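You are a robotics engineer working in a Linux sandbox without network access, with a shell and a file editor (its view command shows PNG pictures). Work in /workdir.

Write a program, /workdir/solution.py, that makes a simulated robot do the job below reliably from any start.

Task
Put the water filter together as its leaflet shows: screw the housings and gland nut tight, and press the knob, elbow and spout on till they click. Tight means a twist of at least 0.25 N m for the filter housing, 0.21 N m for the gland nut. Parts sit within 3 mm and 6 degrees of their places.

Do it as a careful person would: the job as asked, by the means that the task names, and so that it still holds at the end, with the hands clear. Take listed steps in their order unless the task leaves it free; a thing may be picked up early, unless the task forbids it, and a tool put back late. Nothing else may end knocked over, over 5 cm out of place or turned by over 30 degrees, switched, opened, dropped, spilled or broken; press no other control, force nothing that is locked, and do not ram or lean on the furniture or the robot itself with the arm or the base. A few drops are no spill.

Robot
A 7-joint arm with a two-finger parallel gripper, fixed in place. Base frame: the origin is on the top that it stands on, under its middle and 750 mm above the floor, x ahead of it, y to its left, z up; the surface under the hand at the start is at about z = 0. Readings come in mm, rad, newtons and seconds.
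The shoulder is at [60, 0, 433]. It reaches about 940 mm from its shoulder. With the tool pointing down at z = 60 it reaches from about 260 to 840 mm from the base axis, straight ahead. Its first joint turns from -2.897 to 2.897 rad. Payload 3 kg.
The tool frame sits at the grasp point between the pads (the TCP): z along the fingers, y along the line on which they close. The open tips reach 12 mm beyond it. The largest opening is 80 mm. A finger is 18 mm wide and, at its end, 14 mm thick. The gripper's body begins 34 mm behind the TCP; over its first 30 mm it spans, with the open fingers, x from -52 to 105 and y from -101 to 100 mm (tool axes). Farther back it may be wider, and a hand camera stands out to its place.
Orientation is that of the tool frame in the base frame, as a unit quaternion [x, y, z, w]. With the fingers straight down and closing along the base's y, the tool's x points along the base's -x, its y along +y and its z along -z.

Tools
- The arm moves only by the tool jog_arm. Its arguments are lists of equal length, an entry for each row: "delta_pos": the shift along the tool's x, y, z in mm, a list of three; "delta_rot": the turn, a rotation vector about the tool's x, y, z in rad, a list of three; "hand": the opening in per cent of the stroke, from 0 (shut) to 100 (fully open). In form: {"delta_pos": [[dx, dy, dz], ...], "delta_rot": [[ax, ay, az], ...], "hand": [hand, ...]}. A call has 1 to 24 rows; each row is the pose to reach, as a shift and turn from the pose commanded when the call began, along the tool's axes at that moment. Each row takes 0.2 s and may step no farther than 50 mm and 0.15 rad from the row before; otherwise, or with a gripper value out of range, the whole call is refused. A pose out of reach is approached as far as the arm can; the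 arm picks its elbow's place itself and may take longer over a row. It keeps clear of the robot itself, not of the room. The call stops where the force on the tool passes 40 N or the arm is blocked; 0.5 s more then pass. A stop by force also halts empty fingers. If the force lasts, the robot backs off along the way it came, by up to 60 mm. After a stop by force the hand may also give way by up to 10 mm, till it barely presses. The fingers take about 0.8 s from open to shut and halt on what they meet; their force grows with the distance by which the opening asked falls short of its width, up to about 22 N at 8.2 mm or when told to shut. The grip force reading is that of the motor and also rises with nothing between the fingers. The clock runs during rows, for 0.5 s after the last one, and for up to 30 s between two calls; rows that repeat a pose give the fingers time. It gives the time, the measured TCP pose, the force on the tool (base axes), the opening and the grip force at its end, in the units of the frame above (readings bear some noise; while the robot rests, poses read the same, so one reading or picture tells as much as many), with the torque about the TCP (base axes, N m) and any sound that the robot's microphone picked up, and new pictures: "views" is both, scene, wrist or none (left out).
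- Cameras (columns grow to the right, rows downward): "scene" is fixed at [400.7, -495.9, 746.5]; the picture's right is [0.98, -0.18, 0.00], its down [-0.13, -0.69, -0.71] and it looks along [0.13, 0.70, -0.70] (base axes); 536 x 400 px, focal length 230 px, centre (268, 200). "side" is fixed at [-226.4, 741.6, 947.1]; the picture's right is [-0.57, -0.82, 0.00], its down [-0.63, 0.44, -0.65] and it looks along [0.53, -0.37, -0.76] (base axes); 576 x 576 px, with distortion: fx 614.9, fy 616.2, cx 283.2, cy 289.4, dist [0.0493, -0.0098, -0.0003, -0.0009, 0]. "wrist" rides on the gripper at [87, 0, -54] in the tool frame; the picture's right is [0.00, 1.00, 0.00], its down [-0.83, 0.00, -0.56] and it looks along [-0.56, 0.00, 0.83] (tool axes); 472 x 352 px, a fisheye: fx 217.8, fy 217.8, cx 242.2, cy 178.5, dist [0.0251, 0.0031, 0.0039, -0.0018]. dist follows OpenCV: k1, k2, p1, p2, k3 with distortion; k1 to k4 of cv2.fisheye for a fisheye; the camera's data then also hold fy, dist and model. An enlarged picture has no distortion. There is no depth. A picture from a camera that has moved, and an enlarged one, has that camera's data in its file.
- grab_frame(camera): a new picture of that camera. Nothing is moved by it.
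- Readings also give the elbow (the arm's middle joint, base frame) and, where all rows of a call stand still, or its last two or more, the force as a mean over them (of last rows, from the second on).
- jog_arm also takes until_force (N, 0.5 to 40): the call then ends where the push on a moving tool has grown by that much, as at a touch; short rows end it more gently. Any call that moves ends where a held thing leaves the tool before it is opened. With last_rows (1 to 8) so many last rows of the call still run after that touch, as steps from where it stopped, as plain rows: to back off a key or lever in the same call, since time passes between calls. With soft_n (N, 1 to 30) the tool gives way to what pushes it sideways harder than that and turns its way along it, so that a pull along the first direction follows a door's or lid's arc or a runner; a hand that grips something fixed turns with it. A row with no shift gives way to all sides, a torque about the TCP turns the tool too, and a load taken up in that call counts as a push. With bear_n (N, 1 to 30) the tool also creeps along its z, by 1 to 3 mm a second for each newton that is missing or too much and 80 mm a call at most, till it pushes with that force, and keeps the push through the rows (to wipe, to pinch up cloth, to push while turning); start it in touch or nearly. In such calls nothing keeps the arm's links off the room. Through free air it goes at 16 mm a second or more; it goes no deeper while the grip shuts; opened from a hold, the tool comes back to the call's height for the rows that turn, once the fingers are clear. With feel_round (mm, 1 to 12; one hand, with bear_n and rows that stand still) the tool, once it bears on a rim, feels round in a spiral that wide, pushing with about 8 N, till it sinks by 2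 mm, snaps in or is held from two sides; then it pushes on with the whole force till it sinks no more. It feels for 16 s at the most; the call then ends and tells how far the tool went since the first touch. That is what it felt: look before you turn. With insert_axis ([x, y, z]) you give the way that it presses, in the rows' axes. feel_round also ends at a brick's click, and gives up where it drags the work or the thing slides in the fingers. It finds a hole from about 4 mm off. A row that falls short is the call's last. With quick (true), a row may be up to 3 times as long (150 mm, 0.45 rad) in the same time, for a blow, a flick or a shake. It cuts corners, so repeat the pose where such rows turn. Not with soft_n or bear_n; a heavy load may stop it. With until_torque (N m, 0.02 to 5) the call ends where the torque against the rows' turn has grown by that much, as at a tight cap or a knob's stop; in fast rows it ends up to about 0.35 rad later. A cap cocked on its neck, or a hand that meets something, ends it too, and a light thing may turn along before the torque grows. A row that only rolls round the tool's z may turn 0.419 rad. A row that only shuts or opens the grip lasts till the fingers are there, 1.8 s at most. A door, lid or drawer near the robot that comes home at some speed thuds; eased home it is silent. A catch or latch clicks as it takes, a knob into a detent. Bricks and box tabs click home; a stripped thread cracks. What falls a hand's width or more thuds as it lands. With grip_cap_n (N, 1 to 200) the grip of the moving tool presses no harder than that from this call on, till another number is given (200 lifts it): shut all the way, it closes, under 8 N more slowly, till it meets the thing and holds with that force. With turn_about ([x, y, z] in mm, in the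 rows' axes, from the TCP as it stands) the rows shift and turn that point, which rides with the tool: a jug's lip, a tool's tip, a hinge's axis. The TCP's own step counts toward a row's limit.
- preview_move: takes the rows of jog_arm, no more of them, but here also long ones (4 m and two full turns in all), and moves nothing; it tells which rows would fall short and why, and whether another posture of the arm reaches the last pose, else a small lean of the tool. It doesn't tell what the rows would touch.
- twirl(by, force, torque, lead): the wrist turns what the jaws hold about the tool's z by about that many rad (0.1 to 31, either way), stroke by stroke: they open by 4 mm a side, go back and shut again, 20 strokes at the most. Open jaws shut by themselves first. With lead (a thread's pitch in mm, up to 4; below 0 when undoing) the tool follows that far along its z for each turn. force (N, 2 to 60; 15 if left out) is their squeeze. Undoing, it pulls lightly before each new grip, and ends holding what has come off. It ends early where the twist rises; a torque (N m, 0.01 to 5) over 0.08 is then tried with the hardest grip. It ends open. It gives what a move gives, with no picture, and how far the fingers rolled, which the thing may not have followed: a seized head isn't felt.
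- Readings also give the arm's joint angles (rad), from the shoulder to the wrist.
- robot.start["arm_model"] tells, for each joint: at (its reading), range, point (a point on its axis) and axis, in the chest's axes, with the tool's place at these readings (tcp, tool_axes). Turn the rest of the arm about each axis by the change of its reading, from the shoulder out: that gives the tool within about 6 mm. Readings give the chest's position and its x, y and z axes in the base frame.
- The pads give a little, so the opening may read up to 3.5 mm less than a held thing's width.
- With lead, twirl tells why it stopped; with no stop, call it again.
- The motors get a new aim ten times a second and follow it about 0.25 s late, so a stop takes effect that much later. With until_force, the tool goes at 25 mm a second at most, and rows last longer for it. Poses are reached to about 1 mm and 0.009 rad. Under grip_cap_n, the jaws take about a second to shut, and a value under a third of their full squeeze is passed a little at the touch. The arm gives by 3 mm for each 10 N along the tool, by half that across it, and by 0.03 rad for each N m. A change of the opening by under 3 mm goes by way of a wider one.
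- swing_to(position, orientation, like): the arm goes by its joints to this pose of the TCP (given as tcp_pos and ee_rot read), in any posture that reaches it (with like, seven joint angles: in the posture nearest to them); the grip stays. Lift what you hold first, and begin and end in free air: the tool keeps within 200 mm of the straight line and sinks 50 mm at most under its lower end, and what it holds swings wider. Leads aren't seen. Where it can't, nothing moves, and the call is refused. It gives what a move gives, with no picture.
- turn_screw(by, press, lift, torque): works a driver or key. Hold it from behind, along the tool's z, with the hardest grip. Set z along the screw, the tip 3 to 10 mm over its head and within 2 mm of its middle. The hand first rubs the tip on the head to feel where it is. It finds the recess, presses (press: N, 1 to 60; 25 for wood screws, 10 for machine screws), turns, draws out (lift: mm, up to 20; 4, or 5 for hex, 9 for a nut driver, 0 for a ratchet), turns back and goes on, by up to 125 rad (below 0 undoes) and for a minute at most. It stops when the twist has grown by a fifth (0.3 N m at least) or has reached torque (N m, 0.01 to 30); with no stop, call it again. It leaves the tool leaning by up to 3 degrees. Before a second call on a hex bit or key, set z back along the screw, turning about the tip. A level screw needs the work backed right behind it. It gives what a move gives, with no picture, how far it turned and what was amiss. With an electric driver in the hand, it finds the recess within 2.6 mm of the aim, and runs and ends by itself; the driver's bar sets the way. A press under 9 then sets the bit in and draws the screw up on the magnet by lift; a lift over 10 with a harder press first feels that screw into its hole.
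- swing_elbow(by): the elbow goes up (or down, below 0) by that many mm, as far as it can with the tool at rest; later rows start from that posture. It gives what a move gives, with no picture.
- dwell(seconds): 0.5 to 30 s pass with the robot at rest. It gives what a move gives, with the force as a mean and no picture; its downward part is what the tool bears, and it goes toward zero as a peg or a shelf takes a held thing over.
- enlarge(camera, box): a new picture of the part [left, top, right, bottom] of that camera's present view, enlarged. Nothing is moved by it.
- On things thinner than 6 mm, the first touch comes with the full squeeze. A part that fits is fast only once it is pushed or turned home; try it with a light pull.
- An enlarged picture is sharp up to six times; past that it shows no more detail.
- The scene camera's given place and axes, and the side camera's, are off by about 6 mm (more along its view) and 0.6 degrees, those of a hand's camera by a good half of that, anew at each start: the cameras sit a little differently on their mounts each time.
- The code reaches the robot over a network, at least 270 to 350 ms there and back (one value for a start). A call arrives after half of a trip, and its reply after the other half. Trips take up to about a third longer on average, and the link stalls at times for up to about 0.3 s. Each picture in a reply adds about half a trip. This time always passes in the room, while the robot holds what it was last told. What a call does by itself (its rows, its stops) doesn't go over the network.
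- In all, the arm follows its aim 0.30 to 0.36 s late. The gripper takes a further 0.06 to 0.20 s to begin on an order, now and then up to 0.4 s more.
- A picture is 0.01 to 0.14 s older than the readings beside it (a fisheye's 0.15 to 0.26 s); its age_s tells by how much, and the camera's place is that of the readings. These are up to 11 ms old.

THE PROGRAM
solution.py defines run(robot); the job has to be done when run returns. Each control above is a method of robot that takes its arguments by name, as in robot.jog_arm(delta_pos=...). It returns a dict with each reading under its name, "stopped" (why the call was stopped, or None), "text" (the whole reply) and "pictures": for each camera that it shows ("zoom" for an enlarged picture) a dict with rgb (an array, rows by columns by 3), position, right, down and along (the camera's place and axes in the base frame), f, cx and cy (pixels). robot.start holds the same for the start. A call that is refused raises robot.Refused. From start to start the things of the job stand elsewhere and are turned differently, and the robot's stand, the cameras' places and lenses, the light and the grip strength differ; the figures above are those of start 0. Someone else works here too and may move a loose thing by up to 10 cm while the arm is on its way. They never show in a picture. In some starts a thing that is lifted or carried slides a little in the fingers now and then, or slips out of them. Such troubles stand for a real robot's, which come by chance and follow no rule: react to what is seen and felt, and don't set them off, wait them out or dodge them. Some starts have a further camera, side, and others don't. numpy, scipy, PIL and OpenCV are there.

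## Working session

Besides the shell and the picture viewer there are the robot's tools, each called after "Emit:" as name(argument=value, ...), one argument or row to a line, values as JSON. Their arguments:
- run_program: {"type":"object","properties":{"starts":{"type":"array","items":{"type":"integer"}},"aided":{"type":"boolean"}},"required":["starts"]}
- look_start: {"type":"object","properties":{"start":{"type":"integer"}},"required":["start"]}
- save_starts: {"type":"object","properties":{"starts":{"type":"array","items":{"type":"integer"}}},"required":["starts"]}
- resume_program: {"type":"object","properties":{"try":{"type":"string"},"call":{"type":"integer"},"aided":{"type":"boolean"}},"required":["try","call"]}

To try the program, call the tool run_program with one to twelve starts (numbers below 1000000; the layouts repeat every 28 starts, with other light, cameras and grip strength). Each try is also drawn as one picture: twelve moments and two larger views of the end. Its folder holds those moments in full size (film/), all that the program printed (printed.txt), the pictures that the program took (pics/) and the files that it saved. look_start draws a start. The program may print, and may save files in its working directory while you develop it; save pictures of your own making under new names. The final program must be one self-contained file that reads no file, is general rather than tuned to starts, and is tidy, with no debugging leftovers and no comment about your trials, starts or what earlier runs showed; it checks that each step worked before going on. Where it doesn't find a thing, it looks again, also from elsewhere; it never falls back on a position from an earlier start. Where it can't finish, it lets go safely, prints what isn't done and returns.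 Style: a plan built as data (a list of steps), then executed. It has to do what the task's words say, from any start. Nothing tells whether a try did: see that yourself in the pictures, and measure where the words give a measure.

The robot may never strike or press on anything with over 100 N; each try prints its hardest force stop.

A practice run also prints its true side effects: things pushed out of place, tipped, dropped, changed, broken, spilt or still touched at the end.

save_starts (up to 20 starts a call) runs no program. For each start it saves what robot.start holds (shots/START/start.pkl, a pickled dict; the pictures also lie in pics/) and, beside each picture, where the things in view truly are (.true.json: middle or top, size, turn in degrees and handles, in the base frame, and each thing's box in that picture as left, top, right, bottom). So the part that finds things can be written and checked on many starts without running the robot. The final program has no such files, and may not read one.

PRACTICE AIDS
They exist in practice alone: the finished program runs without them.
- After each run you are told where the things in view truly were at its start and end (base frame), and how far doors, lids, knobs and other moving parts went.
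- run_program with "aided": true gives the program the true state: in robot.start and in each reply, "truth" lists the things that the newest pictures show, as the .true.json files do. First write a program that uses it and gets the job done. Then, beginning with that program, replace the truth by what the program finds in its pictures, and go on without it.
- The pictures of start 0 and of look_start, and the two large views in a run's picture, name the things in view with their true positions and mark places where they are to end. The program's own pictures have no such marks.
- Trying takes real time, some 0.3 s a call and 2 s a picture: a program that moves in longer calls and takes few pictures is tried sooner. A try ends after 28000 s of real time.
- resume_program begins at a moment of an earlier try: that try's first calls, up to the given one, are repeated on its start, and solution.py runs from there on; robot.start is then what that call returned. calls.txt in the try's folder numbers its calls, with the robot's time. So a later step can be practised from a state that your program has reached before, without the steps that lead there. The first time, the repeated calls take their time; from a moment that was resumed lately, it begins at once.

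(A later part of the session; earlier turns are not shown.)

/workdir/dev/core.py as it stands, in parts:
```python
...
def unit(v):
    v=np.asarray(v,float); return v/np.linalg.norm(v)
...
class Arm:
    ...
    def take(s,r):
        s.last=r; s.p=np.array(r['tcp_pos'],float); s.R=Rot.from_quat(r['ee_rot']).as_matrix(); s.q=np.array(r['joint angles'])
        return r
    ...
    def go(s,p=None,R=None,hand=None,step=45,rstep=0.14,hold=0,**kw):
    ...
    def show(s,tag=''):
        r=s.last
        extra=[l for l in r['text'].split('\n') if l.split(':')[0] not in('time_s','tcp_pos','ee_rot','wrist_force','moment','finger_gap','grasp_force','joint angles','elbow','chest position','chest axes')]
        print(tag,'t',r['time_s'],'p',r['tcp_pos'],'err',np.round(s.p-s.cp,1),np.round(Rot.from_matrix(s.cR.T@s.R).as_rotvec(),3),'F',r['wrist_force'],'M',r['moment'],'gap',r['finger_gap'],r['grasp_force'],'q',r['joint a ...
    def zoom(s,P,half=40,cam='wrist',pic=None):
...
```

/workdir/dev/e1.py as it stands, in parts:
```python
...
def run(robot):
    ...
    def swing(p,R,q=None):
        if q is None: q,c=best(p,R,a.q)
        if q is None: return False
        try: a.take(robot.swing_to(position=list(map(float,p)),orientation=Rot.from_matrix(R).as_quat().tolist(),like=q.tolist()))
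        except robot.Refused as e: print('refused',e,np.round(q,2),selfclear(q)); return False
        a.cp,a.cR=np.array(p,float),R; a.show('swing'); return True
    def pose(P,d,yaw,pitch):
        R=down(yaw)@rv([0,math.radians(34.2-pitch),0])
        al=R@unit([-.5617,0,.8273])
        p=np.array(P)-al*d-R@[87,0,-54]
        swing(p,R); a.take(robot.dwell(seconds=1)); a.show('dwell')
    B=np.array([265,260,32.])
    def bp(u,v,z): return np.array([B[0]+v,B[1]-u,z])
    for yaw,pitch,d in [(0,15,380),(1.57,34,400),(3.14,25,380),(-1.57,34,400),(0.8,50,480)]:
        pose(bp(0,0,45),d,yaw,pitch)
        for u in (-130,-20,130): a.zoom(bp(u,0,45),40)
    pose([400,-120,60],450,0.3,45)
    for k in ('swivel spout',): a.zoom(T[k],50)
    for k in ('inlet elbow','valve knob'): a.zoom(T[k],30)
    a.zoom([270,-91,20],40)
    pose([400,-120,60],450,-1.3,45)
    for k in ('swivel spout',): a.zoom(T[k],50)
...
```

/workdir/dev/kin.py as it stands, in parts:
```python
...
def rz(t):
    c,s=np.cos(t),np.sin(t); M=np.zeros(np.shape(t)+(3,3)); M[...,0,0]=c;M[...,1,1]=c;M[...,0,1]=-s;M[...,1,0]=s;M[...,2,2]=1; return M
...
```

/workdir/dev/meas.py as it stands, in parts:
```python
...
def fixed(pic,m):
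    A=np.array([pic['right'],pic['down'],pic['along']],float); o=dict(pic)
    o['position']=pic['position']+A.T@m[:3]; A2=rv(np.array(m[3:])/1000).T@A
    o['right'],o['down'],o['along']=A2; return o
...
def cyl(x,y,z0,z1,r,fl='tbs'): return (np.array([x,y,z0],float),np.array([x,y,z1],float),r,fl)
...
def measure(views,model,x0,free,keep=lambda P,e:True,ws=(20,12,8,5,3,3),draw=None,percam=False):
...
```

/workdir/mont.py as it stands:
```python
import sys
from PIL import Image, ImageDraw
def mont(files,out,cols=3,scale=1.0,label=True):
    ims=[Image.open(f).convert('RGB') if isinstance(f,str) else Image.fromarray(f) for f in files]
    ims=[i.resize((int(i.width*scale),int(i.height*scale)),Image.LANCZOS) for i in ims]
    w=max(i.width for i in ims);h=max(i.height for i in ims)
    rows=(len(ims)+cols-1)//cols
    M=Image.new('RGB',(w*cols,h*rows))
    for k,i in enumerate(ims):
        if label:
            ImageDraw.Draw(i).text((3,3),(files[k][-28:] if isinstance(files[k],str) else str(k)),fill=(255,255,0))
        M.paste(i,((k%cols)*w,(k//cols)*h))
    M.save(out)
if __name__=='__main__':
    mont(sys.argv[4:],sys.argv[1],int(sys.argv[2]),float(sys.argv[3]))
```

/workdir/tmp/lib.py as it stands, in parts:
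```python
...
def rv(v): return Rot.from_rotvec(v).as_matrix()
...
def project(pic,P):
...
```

```bash
cd /workdir; python3 - <<'E'
s=open('dev/e1.py').read()
i=s.index("    for yaw,pitch,d in"); 
s=s[:i].replace("swing(p,R); a.take(robot.dwell(seconds=1)); a.show('dwell')","ok=p[2]>200 and swing(p,R)\n        if ok: a.take(robot.dwell(seconds=1)); a.show('dwell')\n        return ok")+'''
    def zs(tag,pts,half):
        for P in pts: a.zoom(P,half); a.log[-1]+=(tag,a.q.copy())
    for u,yaw,pitch,d in [(-130,0,20,260),(-130,0.8,40,330),(-130,1.57,34,300),(-130,2.5,34,300),(-130,-1.57,40,300),(-20,-1.57,34,450),(110,-1.57,34,300),(110,-2.5,20,280),(110,1.57,34,300),(110,0.7,45,350),(110,0,10,260),(0,0.5,10,500)]:
        if pose(bp(u,0,45),d,yaw,pitch):
            zs('base',[bp(-130,0,45),bp(110,0,45)],int(np.clip(16000/d,36,60)))
    for yaw,pitch in [(-1.57,34),(-0.5,20),(1.2,34)]:
        if pose([360,-110,30],380,yaw,pitch):
            zs('spout',[T['swivel spout']+[0,0,10]],62); zs('elbow',[T['inlet elbow']],30); zs('knob',[T['valve knob']],30); zs('ring',[[270,-91,20]],30); zs('board',[[360,-110,10]],85)
    for yaw,pitch in [(-1.57,34),(-0.5,20),(1.5,34)]:
        if pose([170,-245,30],300,yaw,pitch): zs('spindle',[T['valve spindle']],30)
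    for yaw,pitch in [(1.57,34),(0.3,34),(-1.5,40)]:
        if pose([360,480,60],380,yaw,pitch): zs('housing',[[347,518,60]],50); zs('cart',[[382,427,43]],36)
    pickle.dump(a.log,open('log.pkl','wb')); out.flush()
'''
open('dev/e1.py','w').write(s)
E
cat dev/core.py dev/kin.py dev/e1.py > solution.py
```

```text
(no output)
```

Emit:
run_program(
  starts=[0],
)

```text
start 0: the program crashed; ended at 0 s after 0 calls; force stops 0; side effects: none; picture: runs/007_start0/film.png
truly, at the start (base frame, mm): seal ring middle [287.0, -13.0, 20.0], turned -103.0 degrees; white cartridge middle [64.0, 453.0, 43.0], turned -124.0 degrees; seal ring middle [270.0, -91.0, 20.0], turned -103.0 degrees; black cartridge middle [326.0, 598.0, 43.0], turned 14.0 degrees; seal ring middle [252.0, -169.0, 20.0], turned -103.0 degrees; orange cartridge middle [382.0, 427.0, 43.0], turned 23.0 degrees; valve spindle middle [168.0, -245.0, 22.0], turned -122.0 degrees; filter housing middle [237.0, 677.0, 60.0], turned -158.0 degrees; filter housing middle [347.0, 518.0, 60.0], turned 32.0 degrees; filter housing middle [353.0, 683.0, 60.0], turned 45.0 degrees; gland nut middle [90.0, -143.0, 7.0], turned 77.0 degrees; valve knob middle [377.0, -195.0, 20.0], turned 86.0 degrees; swivel spout middle [421.0, -169.0, 86.0], turned 167.0 degrees; inlet elbow middle [378.0, -60.0, 18.0], turned -39.0 degrees; water filter leaflet middle [538.0, 275.0, 133.0], turned -90.0 degrees; filter base middle [265.0, 260.0, 32.0], turned -90.0 degrees
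truly, at the end (base frame, mm): seal ring middle [287.0, -13.0, 20.0], turned -103.0 degrees; white cartridge middle [64.0, 453.0, 43.0], turned -124.0 degrees; seal ring middle [270.0, -91.0, 20.0], turned -103.0 degrees; black cartridge middle [326.0, 598.0, 43.0], turned 14.0 degrees; seal ring middle [252.0, -169.0, 20.0], turned -103.0 degrees; orange cartridge middle [382.0, 427.0, 43.0], turned 23.0 degrees; valve spindle middle [168.0, -245.0, 22.0], turned -122.0 degrees; filter housing middle [237.0, 677.0, 60.0], turned -158.0 degrees; filter housing middle [347.0, 518.0, 60.0], turned 32.0 degrees; filter housing middle [353.0, 683.0, 60.0], turned 45.0 degrees; gland nut middle [90.0, -143.0, 7.0], turned 77.0 degrees; valve knob middle [377.0, -195.0, 20.0], turned 86.0 degrees; swivel spout middle [421.0, -169.0, 86.0], turned 167.0 degrees; inlet elbow middle [378.0, -60.0, 18.0], turned -39.0 degrees; water filter leaflet middle [538.0, 275.0, 133.0], turned -90.0 degrees; filter base middle [265.0, 260.0, 32.0], turned -90.0 degrees
Traceback (most recent call last):
  File "solution.py", line 141, in run
    T={t['name']:np.array(t['centre']) for t in robot.start['truth']}
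                                                ~~~~~~~~~~~^^^^^^^^^
KeyError: 'truth'
```

Emit:
run_program(
  starts=[0],
  aided=true,
)

```text
start 0: the program ran to its end; ended at 142 s after 86 calls; force stops 0; side effects: none; picture: runs/008_start0/film.png
truly, at the start (base frame, mm): seal ring middle [287.0, -13.0, 20.0], turned -103.0 degrees; white cartridge middle [64.0, 453.0, 43.0], turned -124.0 degrees; seal ring middle [270.0, -91.0, 20.0], turned -103.0 degrees; black cartridge middle [326.0, 598.0, 43.0], turned 14.0 degrees; seal ring middle [252.0, -169.0, 20.0], turned -103.0 degrees; orange cartridge middle [382.0, 427.0, 43.0], turned 23.0 degrees; valve spindle middle [168.0, -245.0, 22.0], turned -122.0 degrees; filter housing middle [237.0, 677.0, 60.0], turned -158.0 degrees; filter housing middle [347.0, 518.0, 60.0], turned 32.0 degrees; filter housing middle [353.0, 683.0, 60.0], turned 45.0 degrees; gland nut middle [90.0, -143.0, 7.0], turned 77.0 degrees; valve knob middle [377.0, -195.0, 20.0], turned 86.0 degrees; swivel spout middle [421.0, -169.0, 86.0], turned 167.0 degrees; inlet elbow middle [378.0, -60.0, 18.0], turned -39.0 degrees; water filter leaflet middle [538.0, 275.0, 133.0], turned -90.0 degrees; filter base middle [265.0, 260.0, 32.0], turned -90.0 degrees
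truly, at the end (base frame, mm): seal ring middle [287.0, -13.0, 20.0], turned -103.0 degrees; white cartridge middle [64.0, 453.0, 43.0], turned -124.0 degrees; seal ring middle [270.0, -91.0, 20.0], turned -103.0 degrees; black cartridge middle [326.0, 598.0, 43.0], turned 14.0 degrees; seal ring middle [252.0, -169.0, 20.0], turned -103.0 degrees; orange cartridge middle [382.0, 427.0, 43.0], turned 23.0 degrees; valve spindle middle [168.0, -245.0, 22.0], turned -122.0 degrees; filter housing middle [237.0, 677.0, 60.0], turned -158.0 degrees; filter housing middle [347.0, 518.0, 60.0], turned 32.0 degrees; filter housing middle [353.0, 683.0, 60.0], turned 45.0 degrees; gland nut middle [90.0, -143.0, 7.0], turned 77.0 degrees; valve knob middle [377.0, -195.0, 20.0], turned 86.0 degrees; swivel spout middle [421.0, -169.0, 86.0], turned 167.0 degrees; inlet elbow middle [378.0, -60.0, 18.0], turned -39.0 degrees; grow dome middle [280.0, 768.0, 19.0], turned -90.0 degrees; level float middle [205.0, 790.0, 45.0], turned -90.0 degrees
```

```bash
cd /workdir
cat > tmp/m1.py <<'E'
import sys; sys.path.insert(0,'/workdir/dev')
from meas import *
L=pickle.load(open('/workdir/runs/008_start0/log.pkl','rb')); V=[l[0] for l in L if l[3]=='base']; print(len(V),[l[3] for l in L][len(V):])
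def base(d):
    C=[]
    for u in (d['u1'],d['u2'],d['u3']):
        C+= [cyl(u,0,d['top'],d['bz'],d['br'],'t'),cyl(u,0,d['bz'],d['pz'],d['pr'],'tbs')]
    C+=[cyl(d['ui'],d['vi'],d['top'],d['iz'],d['ir'],'tbs'),cyl(d['ui'],d['vi'],d['iz']-1,d['iz'],d['ih'],'th')]
    C+=[cyl(d['uv'],d['vv'],d['top'],d['vz'],d['vr'],'t'),cyl(d['uv'],d['vv'],d['vz']-1,d['vz'],d['vh'],'th')]
    C+=[cyl(d['us'],d['vs'],d['top'],d['sz'],d['sr'],'t'),cyl(d['us'],d['vs'],d['sz']-1,d['sz'],d['sh'],'th')]
    a,b,z=d['a']-d['er'],d['b']-d['er'],d['top']-d['er']
    K=np.array([[a,b,z],[-a,b,z],[-a,-b,z],[a,-b,z]])
    C+=[(K[i],K[i-1],d['er'],'se') for i in range(4)]
    return C,rz(np.radians(d['yaw'])),np.array([d['x'],d['y'],0])
x={'x': 265, 'y': 260, 'yaw': -90, 'top': 34.41, 'u1': -100.58, 'u2': -18.04, 'u3': 64.37, 'bz': 50.47, 'br': 22.15, 'pz': 63.7, 'pr': 5.29,  'er': 3.0, 'ui': -162.9,'vi':0, 'iz': 49.2, 'ir': 9.91, 'ih': 5.2, 'uv': 140.88, 'vv': -26.12, 'vz': 52.43, 'vr': 10.88, 'vh': 8.77, 'us': 140.85, 'vs': 30.14, 'sz': 52.33, 'sr': 9.62, 'sh': 6.78, 'm0': 1.5, 'm1': 1.85, 'm2': 4, 'm3': -0.99, 'm4': 2, 'm5': -5,'a':185,'b':55}
def keep(P,e):
    E=(abs(P[:,0])>180)|(abs(P[:,1])>50)
    out=np.where(abs(P[:,0])>180,e[0]*np.sign(P[:,0])<185,e[1]*np.sign(P[:,1])<55)
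    return ~E|out
x=measure(V,base,x,['m%d'%k for k in range(6)]+['x','y','yaw'],keep=keep,ws=(14,10,8)); show(x)
x=measure(V,base,x,[k for k in x if k not in('er',)],keep=keep,ws=(8,6,4,3,3),draw=[0,3,5,8,12,13]); show(x)
E
time python3 tmp/m1.py
```

```text
22 ['spout', 'elbow', 'knob', 'ring', 'board', 'spout', 'elbow', 'knob', 'ring', 'board', 'spout', 'elbow', 'knob', 'ring', 'board', 'spindle', 'spindle', 'spindle', 'housing', 'cart', 'housing', 'cart', 'housing', 'cart']
med res [0.89, 0.86, 1.13, 0.69, 0.88, 0.68, 1.21, 0.63, 0.91, 0.71, 0.64, 1.16, 1.18, 2.09, 0.71, 1.37, 0.92, 1.14, 0.82, 2.25, 0.87, 2.14]
{'x': 264.39, 'y': 259.47, 'yaw': -90.0, 'top': 34.41, 'u1': -100.58, 'u2': -18.04, 'u3': 64.37, 'bz': 50.47, 'br': 22.15, 'pz': 63.7, 'pr': 5.29, 'er': 3.0, 'ui': -162.9, 'vi': 0.0, 'iz': 49.2, 'ir': 9.91, 'ih': 5.2, 'uv': 140.88, 'vv': -26.12, 'vz': 52.43, 'vr': 10.88, 'vh': 8.77, 'us': 140.85, 'vs': 30.14, 'sz': 52.33, 'sr': 9.62, 'sh': 6.78, 'm0': 1.87, 'm1': 2.99, 'm2': 7.55, 'm3': 1.76, 'm4': 1.5, 'm5': -5.43, 'a': 185.0, 'b': 55.0}
med res [0.52, 0.31, 0.39, 0.39, 0.3, 0.34, 0.32, 0.26, 0.56, 0.62, 0.41, 0.37, 0.27, 0.27, 0.51, 0.35, 0.49, 0.25, 0.45, 0.34, 0.34, 0.26]
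{'x': 264.32, 'y': 259.69, 'yaw': -89.98, 'top': 31.85, 'u1': -100.02, 'u2': -18.06, 'u3': 63.87, 'bz': 48.68, 'br': 21.95, 'pz': 61.75, 'pr': 5.29, 'er': 3.0, 'ui': -162.0, 'vi': 0.07, 'iz': 47.13, 'ir': 9.75, 'ih': 5.27, 'uv': 139.9, 'vv': -25.98, 'vz': 50.51, 'vr': 10.73, 'vh': 8.76, 'us': 139.93, 'vs': 29.94, 'sz': 50.44, 'sr': 9.6, 'sh': 6.75, 'm0': 1.64, 'm1': 1.9, 'm2': 10.36, 'm3': 1.8, 'm4': 2.0, 'm5': -4.79, 'a': 184.45, 'b': 54.68}
real	0m52.752s
user	0m45.033s
sys	0m0.640s
```

```bash
cd /workdir
cat > tmp/m2.py <<'E'
import sys; sys.path.insert(0,'/workdir/dev')
from meas import *
L=pickle.load(open('/workdir/runs/008_start0/log.pkl','rb'))
m=np.array([1.64,1.9,10.36,1.8,2.0,-4.79])
def views(tag):
    o=[]
    for l in L:
        if l[3]==tag:
            v=fixed(l[0],m); v['position']=v['position']+[.6,.25,0]; o.append(v)
    return o
Z={'m%d'%k:0 for k in range(6)}
def sideview(v,c,n,x0,x1,z0,z1,res):
    # resample on a vertical plane through c with horizontal direction n
    X,Zz=np.meshgrid(np.arange(x0,x1,res),np.arange(z1,z0,-res))
    P=np.array([c[0],c[1],0])+X[...,None]*np.array([n[0],n[1],0])+Zz[...,None]*np.array([0,0,1.])
    uv=(project(v,P)-.5).astype(np.float32); return cv2.remap(v['rgb'],uv[...,0],uv[...,1],cv2.INTER_CUBIC)
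def topview(v,c,yaw,z,h,res):
    X,Y=np.meshgrid(np.arange(-h,h,res),np.arange(h,-h,-res))
    P=np.stack([X,Y,0*X],-1)@rz(np.radians(yaw)).T+[c[0],c[1],z]
    uv=(project(v,P)-.5).astype(np.float32); return cv2.remap(v['rgb'],uv[...,0],uv[...,1],cv2.INTER_CUBIC)
def grid(im,n):
    im=im.copy(); im[::n,::3]=[255,255,0]; im[::3,::n]=[255,255,0]; return im
if __name__=='__main__':
    ims=[]
    for v in views('spout'): ims.append(grid(sideview(v,(421,-169),(math.cos(math.radians(77)),math.sin(math.radians(77))),-100,100,-20,180,.4),25))
    ims.append(grid(topview(views('board')[0],(353,-110),-103,10,140,.56),36))
    for v in views('elbow')[:2]: ims.append(grid(topview(v,(378,-60),-39,18,40,.16),62))
    mont(ims,'/workdir/tmp/a.png',3,1.2)
E
python3 tmp/m2.py
```

```text
(no output)
```

View /workdir/tmp/a.png

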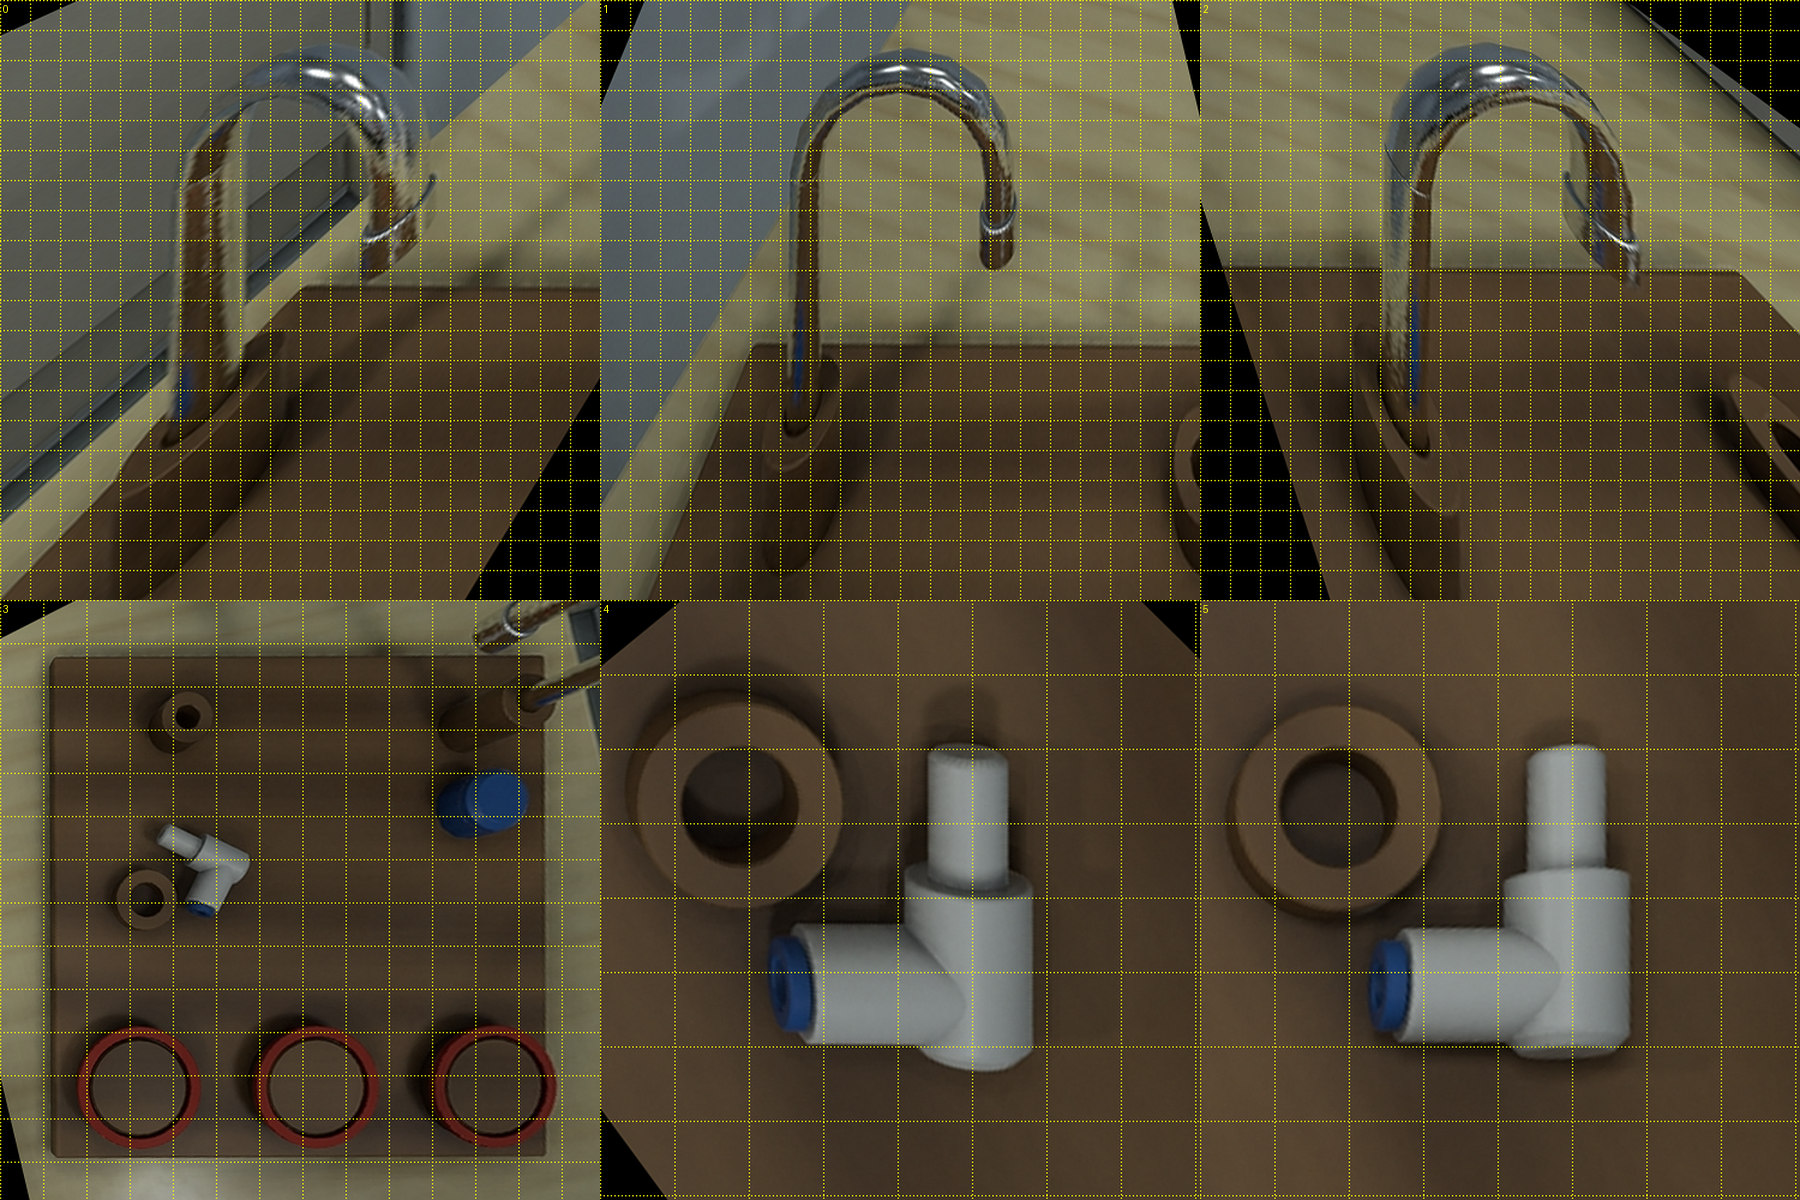

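```bash
cd /workdir; cat > tmp/m3.py <<'E'
from m2 import *
import shutil
A=np.array
def run(tag,model,x,fix=(),draw=[0,1,2],ws=(14,10,6,4,3,3)):
    x=dict(x); V=views(tag); y=measure(V,model,{**x,**Z},[k for k in x if k not in fix],ws=ws,draw=draw); print(tag); show({k:y[k] for k in x})
    from PIL import Image
    return np.array(Image.open('/workdir/tmp/a.png'))
def at(d,C): return C,rz(np.radians(d.get('yaw',0))),A([d['x'],d['y'],d.get('z',0)])
ims=[]
ims.append(run('elbow',lambda d:at(d,[(A([0,0,0.]),A([0,d['ls'],0]),d['rs'],'st'),(A([0,0,0.]),A([0,-d['lb'],0]),d['rb'],'stb'),(A([0,-d['h'],0]),A([-d['la'],-d['h'],0]),d['ra'],'st'),(A([-d['la'],-d['h'],0]),A([-d['lc'],-d['h'],0]),d['rc'],'st')]),dict(x=385,y=-66,z=18,yaw=-39,ls=16,rs=5.2,lb=24,rb=8.3,h=15.5,la=22,ra=7.5,lc=25,rc=6)))
ims.append(run('ring',lambda d:at(d,[cyl(0,0,d['z0'],d['z1'],d['ro'],'tb'),cyl(0,0,d['z0'],d['z1'],d['ri'],'th')]),dict(x=270,y=-91,z0=18,z1=22,ro=27.5,ri=23)))
ims.append(run('knob',lambda d:at(d,[cyl(0,0,d['z0'],d['z1'],d['r'],'tbs')]),dict(x=377,y=-195,z0=10,z1=27.5,r=13.5)))
ims.append(run('spindle',lambda d:at(d,[cyl(0,0,d['z0'],d['z1'],d['r'],'tbs'),cyl(0,0,d['z1'],d['z2'],d['r2'],'ts')]),dict(x=168,y=-245,z0=0,z1=16,z2=44,r=7,r2=3.3)))
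ims.append(run('cart',lambda d:at(d,[cyl(0,0,d['z0'],d['z1'],d['r'],'s'),cyl(0,0,d['z1'],d['z2'],d['r2'],'tb'),cyl(0,0,d['z1'],d['z2'],d['rh'],'th')]),dict(x=382,y=427,z0=0,z1=82,z2=85,r=16.3,r2=16.5,rh=6),fix=['z0']))
ims.append(run('housing',lambda d:at(d,[cyl(0,0,d['z0'],d['z1'],d['r0'],'tbs'),cyl(0,0,d['z1'],d['z2'],d['r1'],'s'),cyl(0,0,d['z2'],d['z3'],d['r2'],'tbs')]),dict(x=347,y=518,z0=0,z1=16,z2=104,z3=117,r0=28,r1=26,r2=26.5)))
def spout(d):
    pts=[A([0,0,d['z0']])]+[A([d['R']-d['R']*math.cos(t),0,d['zc']+d['R']*math.sin(t)]) for t in np.linspace(0,math.pi,9)]+[A([2*d['R'],0,d['ze']])]
    C=[(a,b,d['r'],'s') for a,b in zip(pts,pts[1:])]
    C,R,t=at(d,C); return C,R@rv([d['a']/100,d['b']/100,0]),t
ims.append(run('spout',spout,dict(x=413.7,y=-200.5,yaw=77,R=32,zc=125,ze=100,z0=50,r=5.2,a=0,b=0),fix=['z0','ze']))
def board(d):
    C=[cyl(d['x%d'%i],d['y%d'%i],10,d['z%d'%i],d['r%d'%i],'ts') for i in range(3)]+[cyl(d['x%d'%i],d['y%d'%i],10,d['z%d'%i],d['h%d'%i],'th') for i in range(2)]
    C+=[cyl(k*80,-82,18,22,27.5,'tb') for k in(-1,0,1)]
    return at(d,C)
ims.append(run('board',board,dict(x=350,y=-109.5,yaw=-103,x0=-57,y0=85,z0=26,r0=11,h0=6,x1=-73,y1=2,z1=18,r1=13.5,h1=7.5,x2=75,y2=85,z2=44,r2=11),ws=(8,6,4,3,3)))
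mont([cv2.resize(i,None,fx=.45,fy=.45,interpolation=cv2.INTER_AREA) for i in ims],'/workdir/tmp/a.png',2,1.1,False)
E
cd tmp; python3 m3.py
```

```text
med res [0.84, 0.69, 0.74]
elbow
{'x': 386.55, 'y': -63.3, 'z': 17.82, 'yaw': -38.54, 'ls': 16.77, 'rs': 4.73, 'lb': 21.61, 'rb': 8.0, 'h': 13.88, 'la': 22.66, 'ra': 7.47, 'lc': 24.97, 'rc': 5.87}
med res [1.11, 0.34, 0.52]
ring
{'x': 269.46, 'y': -91.13, 'z0': 18.52, 'z1': 21.89, 'ro': 27.53, 'ri': 22.53}
med res [0.5, 0.54, 0.55]
knob
{'x': 377.25, 'y': -194.62, 'z0': 10.21, 'z1': 25.6, 'r': 13.99}
med res [0.79, 0.7, 0.68]
spindle
{'x': 167.51, 'y': -245.42, 'z0': 1.35, 'z1': 18.1, 'z2': 42.81, 'r': 6.8, 'r2': 3.47}
med res [0.87, 0.89, 1.62]
cart
{'x': 382.07, 'y': 427.38, 'z0': 0.0, 'z1': 82.93, 'z2': 82.93, 'r': 16.82, 'r2': 18.18, 'rh': 5.3}
med res [0.82, 0.33, 0.51]
housing
{'x': 347.45, 'y': 517.43, 'z0': 0.45, 'z1': 19.15, 'z2': 105.07, 'z3': 115.59, 'r0': 27.64, 'r1': 26.41, 'r2': 27.34}
med res [0.89, 0.77, 0.53]
spout
{'x': 412.42, 'y': -199.73, 'yaw': 78.6, 'R': 32.45, 'zc': 125.85, 'ze': 100.0, 'z0': 50.0, 'r': 3.41, 'a': 1.98, 'b': 0.64}
med res [0.34, 0.37, 0.39]
board
{'x': 349.55, 'y': -109.42, 'yaw': -102.86, 'x0': -60.21, 'y0': 82.88, 'z0': 26.25, 'r0': 11.16, 'h0': 5.1, 'x1': -73.42, 'y1': 3.55, 'z1': 13.42, 'r1': 13.85, 'h1': 7.67, 'x2': 75.19, 'y2': 86.02, 'z2': 44.56, 'r2': 8.22}
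```

View /workdir/tmp/a.png

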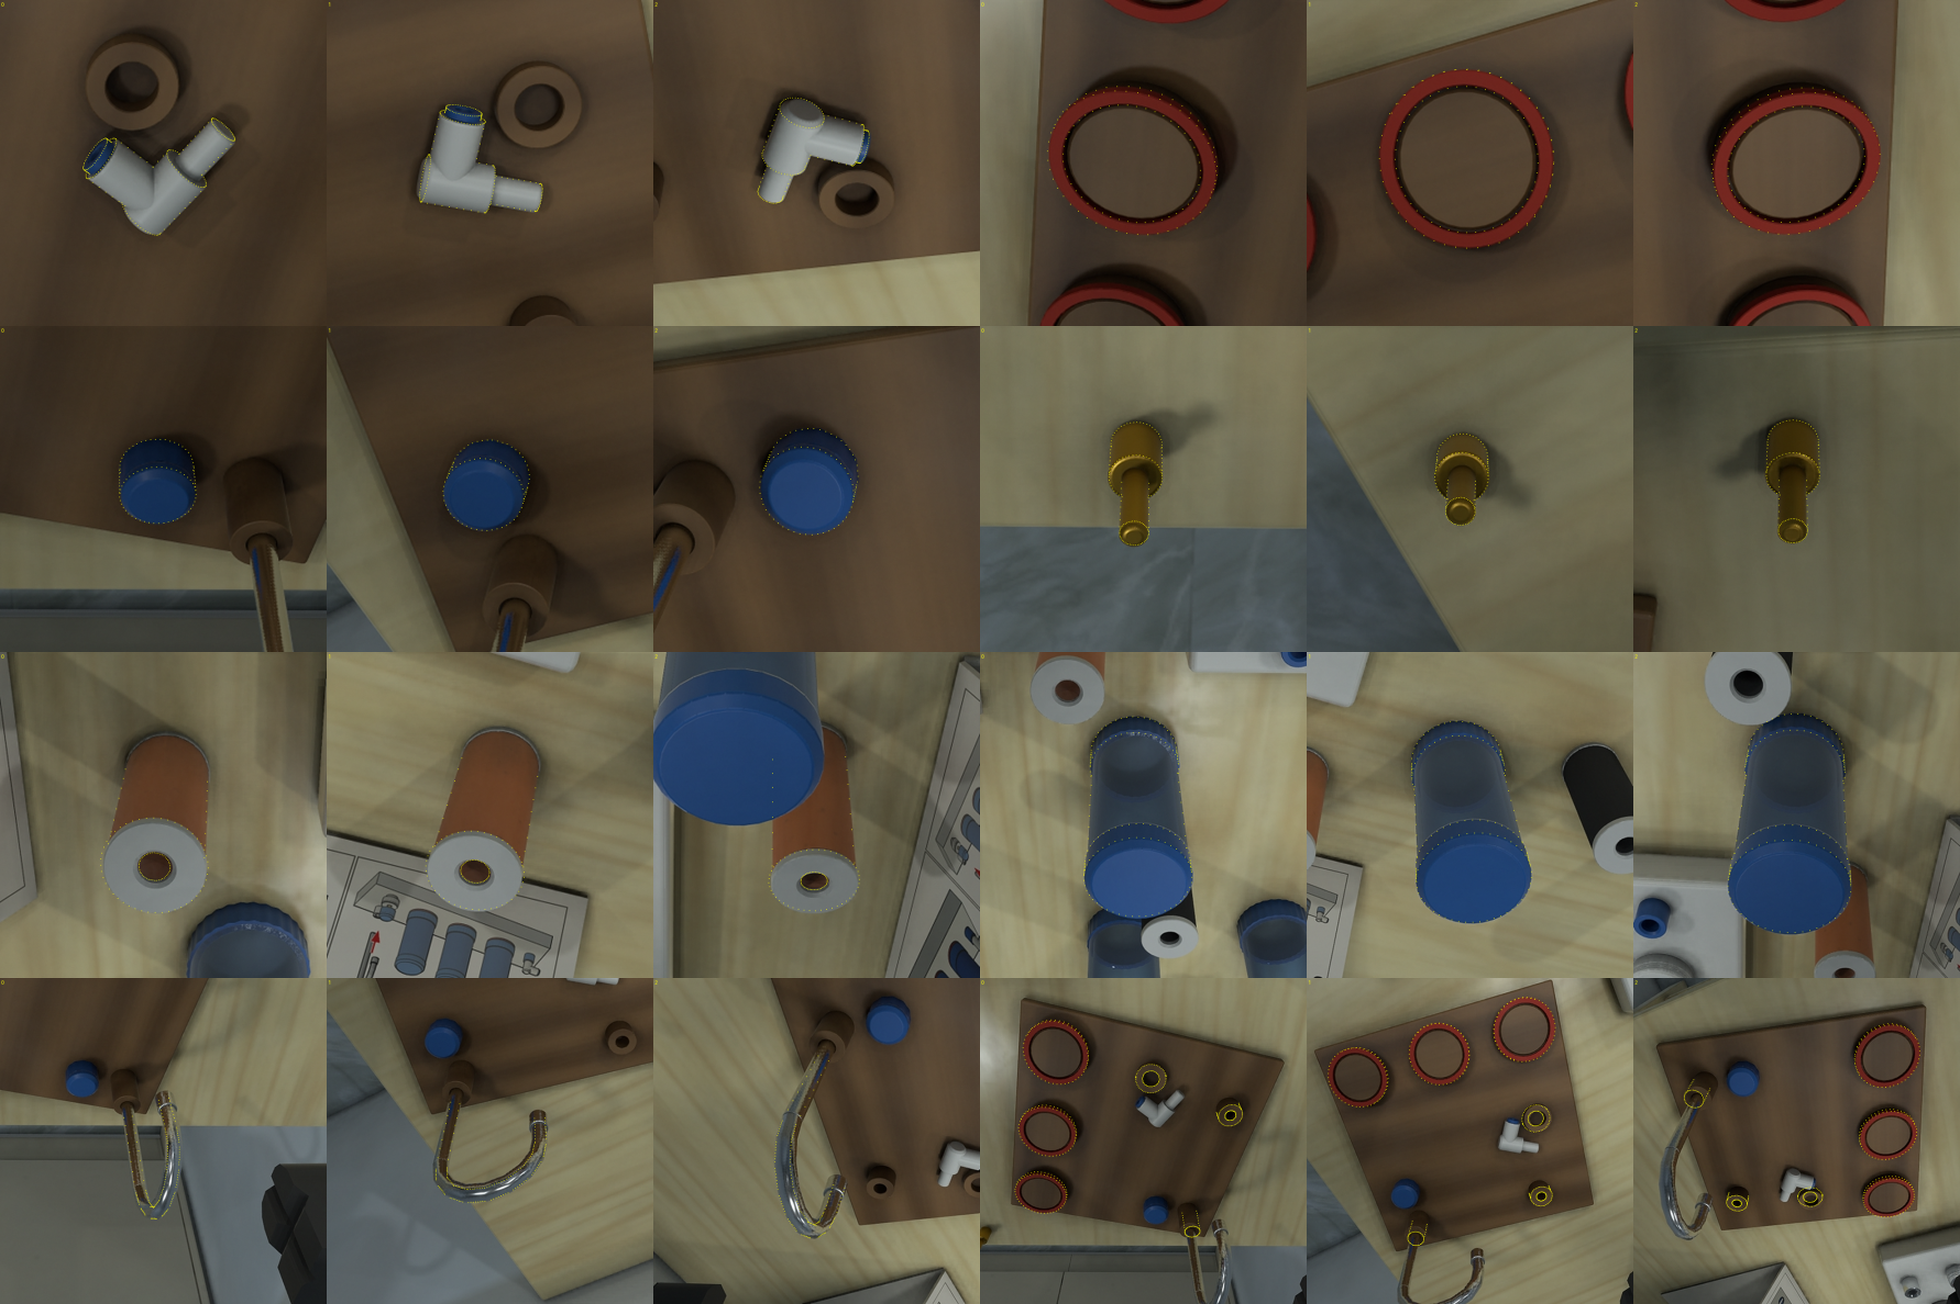

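```bash
cd /workdir
python3 - <<'E'
s=open('/workdir/dev/e1.py').read()
i=s.index("    for u,yaw,pitch,d in")
s=s[:i]+'''
    S=robot.start['pictures']['side']; p=np.array([200,-330,330.]); e=unit(p+[0,0,50]-S['position']); h=unit([e[1],-e[0],0]); d=np.cross(e,h); d*=-np.sign(d[2])
    for x,y,hand in [(np.cross(e,d),e,100),(np.cross(-e,d),-e,0),(e,np.cross(d,e),60),(-e,np.cross(d,-e),0)]:
        R=np.array([x,y,d]).T
        if swing(p,R):
            a.go(hand=hand,hold=6); a.zoom(p-d*55,135,'side'); a.log[-1]+=(a.last['finger_gap'],)
    pickle.dump(a.log,open('log.pkl','wb')); out.flush()
'''
open('/workdir/dev/e1.py','w').write(s)
E
cat dev/core.py dev/kin.py dev/e1.py > solution.py
```

```text
(no output)
```

Emit:
run_program(
  starts=[17],
  aided=true,
)

```text
start 17: the program ran to its end; ended at 34 s after 12 calls; force stops 0; side effects: none; picture: runs/009_start17/film.png
truly, at the start (base frame, mm): seal ring middle [229.0, -215.0, 20.0], turned -91.0 degrees; white cartridge middle [403.0, 311.0, 43.0], turned 110.0 degrees; seal ring middle [228.0, -295.0, 20.0], turned -91.0 degrees; black cartridge middle [244.0, 292.0, 43.0], turned 92.0 degrees; seal ring middle [227.0, -375.0, 20.0], turned -91.0 degrees; orange cartridge middle [128.0, 360.0, 43.0], turned -87.0 degrees; valve spindle middle [298.0, -334.0, 32.0], turned 104.0 degrees; filter housing middle [390.0, 161.0, 60.0], turned 59.0 degrees; filter housing middle [264.0, 370.0, 60.0], turned 11.0 degrees; filter housing middle [352.0, 402.0, 60.0], turned 60.0 degrees; gland nut middle [90.0, -359.0, 7.0], turned 140.0 degrees; valve knob middle [391.0, -94.0, 10.0], turned -86.0 degrees; swivel spout middle [392.0, -339.0, 86.0], turned 179.0 degrees; inlet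 elbow middle [370.0, -36.0, 8.0], turned 7.0 degrees; filter base middle [265.0, 60.0, 32.0], turned -90.0 degrees; water filter leaflet middle [577.0, 141.0, 133.0], turned -92.0 degrees
truly, at the end (base frame, mm): seal ring middle [229.0, -215.0, 20.0], turned -91.0 degrees; white cartridge middle [403.0, 311.0, 43.0], turned 110.0 degrees; seal ring middle [228.0, -295.0, 20.0], turned -91.0 degrees; black cartridge middle [244.0, 292.0, 43.0], turned 92.0 degrees; seal ring middle [227.0, -375.0, 20.0], turned -91.0 degrees; orange cartridge middle [128.0, 360.0, 43.0], turned -87.0 degrees; valve spindle middle [298.0, -334.0, 32.0], turned 104.0 degrees; filter housing middle [390.0, 161.0, 60.0], turned 59.0 degrees; filter housing middle [264.0, 370.0, 60.0], turned 11.0 degrees; filter housing middle [352.0, 402.0, 60.0], turned 60.0 degrees; gland nut middle [90.0, -359.0, 7.0], turned 140.0 degrees; valve knob middle [391.0, -94.0, 10.0], turned -86.0 degrees; swivel spout middle [392.0, -339.0, 86.0], turned 179.0 degrees; inlet elbow middle [370.0, -36.0, 8.0], turned 7.0 degrees; filter parts board middle [310.0, -296.0, 22.0], turned -91.0 degrees
```

```bash
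cd /workdir/tmp; cut -c1-100 ../runs/009*/out.txt; cat > m4.py <<'E'
from m2 import *
import glob
L=pickle.load(open(glob.glob('/workdir/runs/009*/log.pkl')[0],'rb')); ims=[]
for z,p,R,gap in L:
    e=unit(p-z['position']); k=0 if abs(R[:,1]@e)>.7 else 1
    X,Zz=np.meshgrid(np.arange(-130,130,1/3.),np.arange(-170,30,1/3.))
    uv=(project(z,p+X[...,None]*R[:,k]+Zz[...,None]*R[:,2])-.5).astype(np.float32)
    im=cv2.remap(z['rgb'],uv[...,0],uv[...,1],cv2.INTER_CUBIC); im=np.clip(im*1.5,0,255).astype(np.uint8)
    im[::30,::6]=[255,255,0]; im[::6,::30]=[255,255,0]; im[510,::2]=[255,0,0]; im[::2,390]=[255,0,0]; ims.append(im); print(gap,np.linalg.norm(p-z['position']))
mont(ims,'a.png',2,1.1)
E
python3 m4.py
```

```text
start t 0.0 p [309.8, 270.3, 326.7] err [0. 0. 0.] [0. 0. 0.] F [0.0, -0.4, -0.6] M [0.03, 0.0, -0.0
swing t 3.4 p [199.7, -329.7, 330.1] err [-0.3  0.3  0.1] [-0.001 -0.005 -0.002] F [0.2, -0.5, -0.1]
swing t 11.7 p [199.9, -329.8, 329.7] err [-0.1  0.2 -0.3] [ 0.001 -0.002 -0.002] F [0.0, 0.2, 0.1] 
swing t 22.6 p [200.0, -329.9, 330.1] err [0.  0.1 0.1] [ 0.001 -0.003  0.001] F [0.6, -0.4, -0.1] M
swing t 31.1 p [200.0, -329.8, 330.3] err [0.  0.2 0.3] [0.004 0.001 0.003] F [0.0, -0.3, 0.0] M [-0
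80.1 549.8279458157797
0.0 549.9900180912377
47.7 549.7810200434352
0.1 549.6973349034904
```

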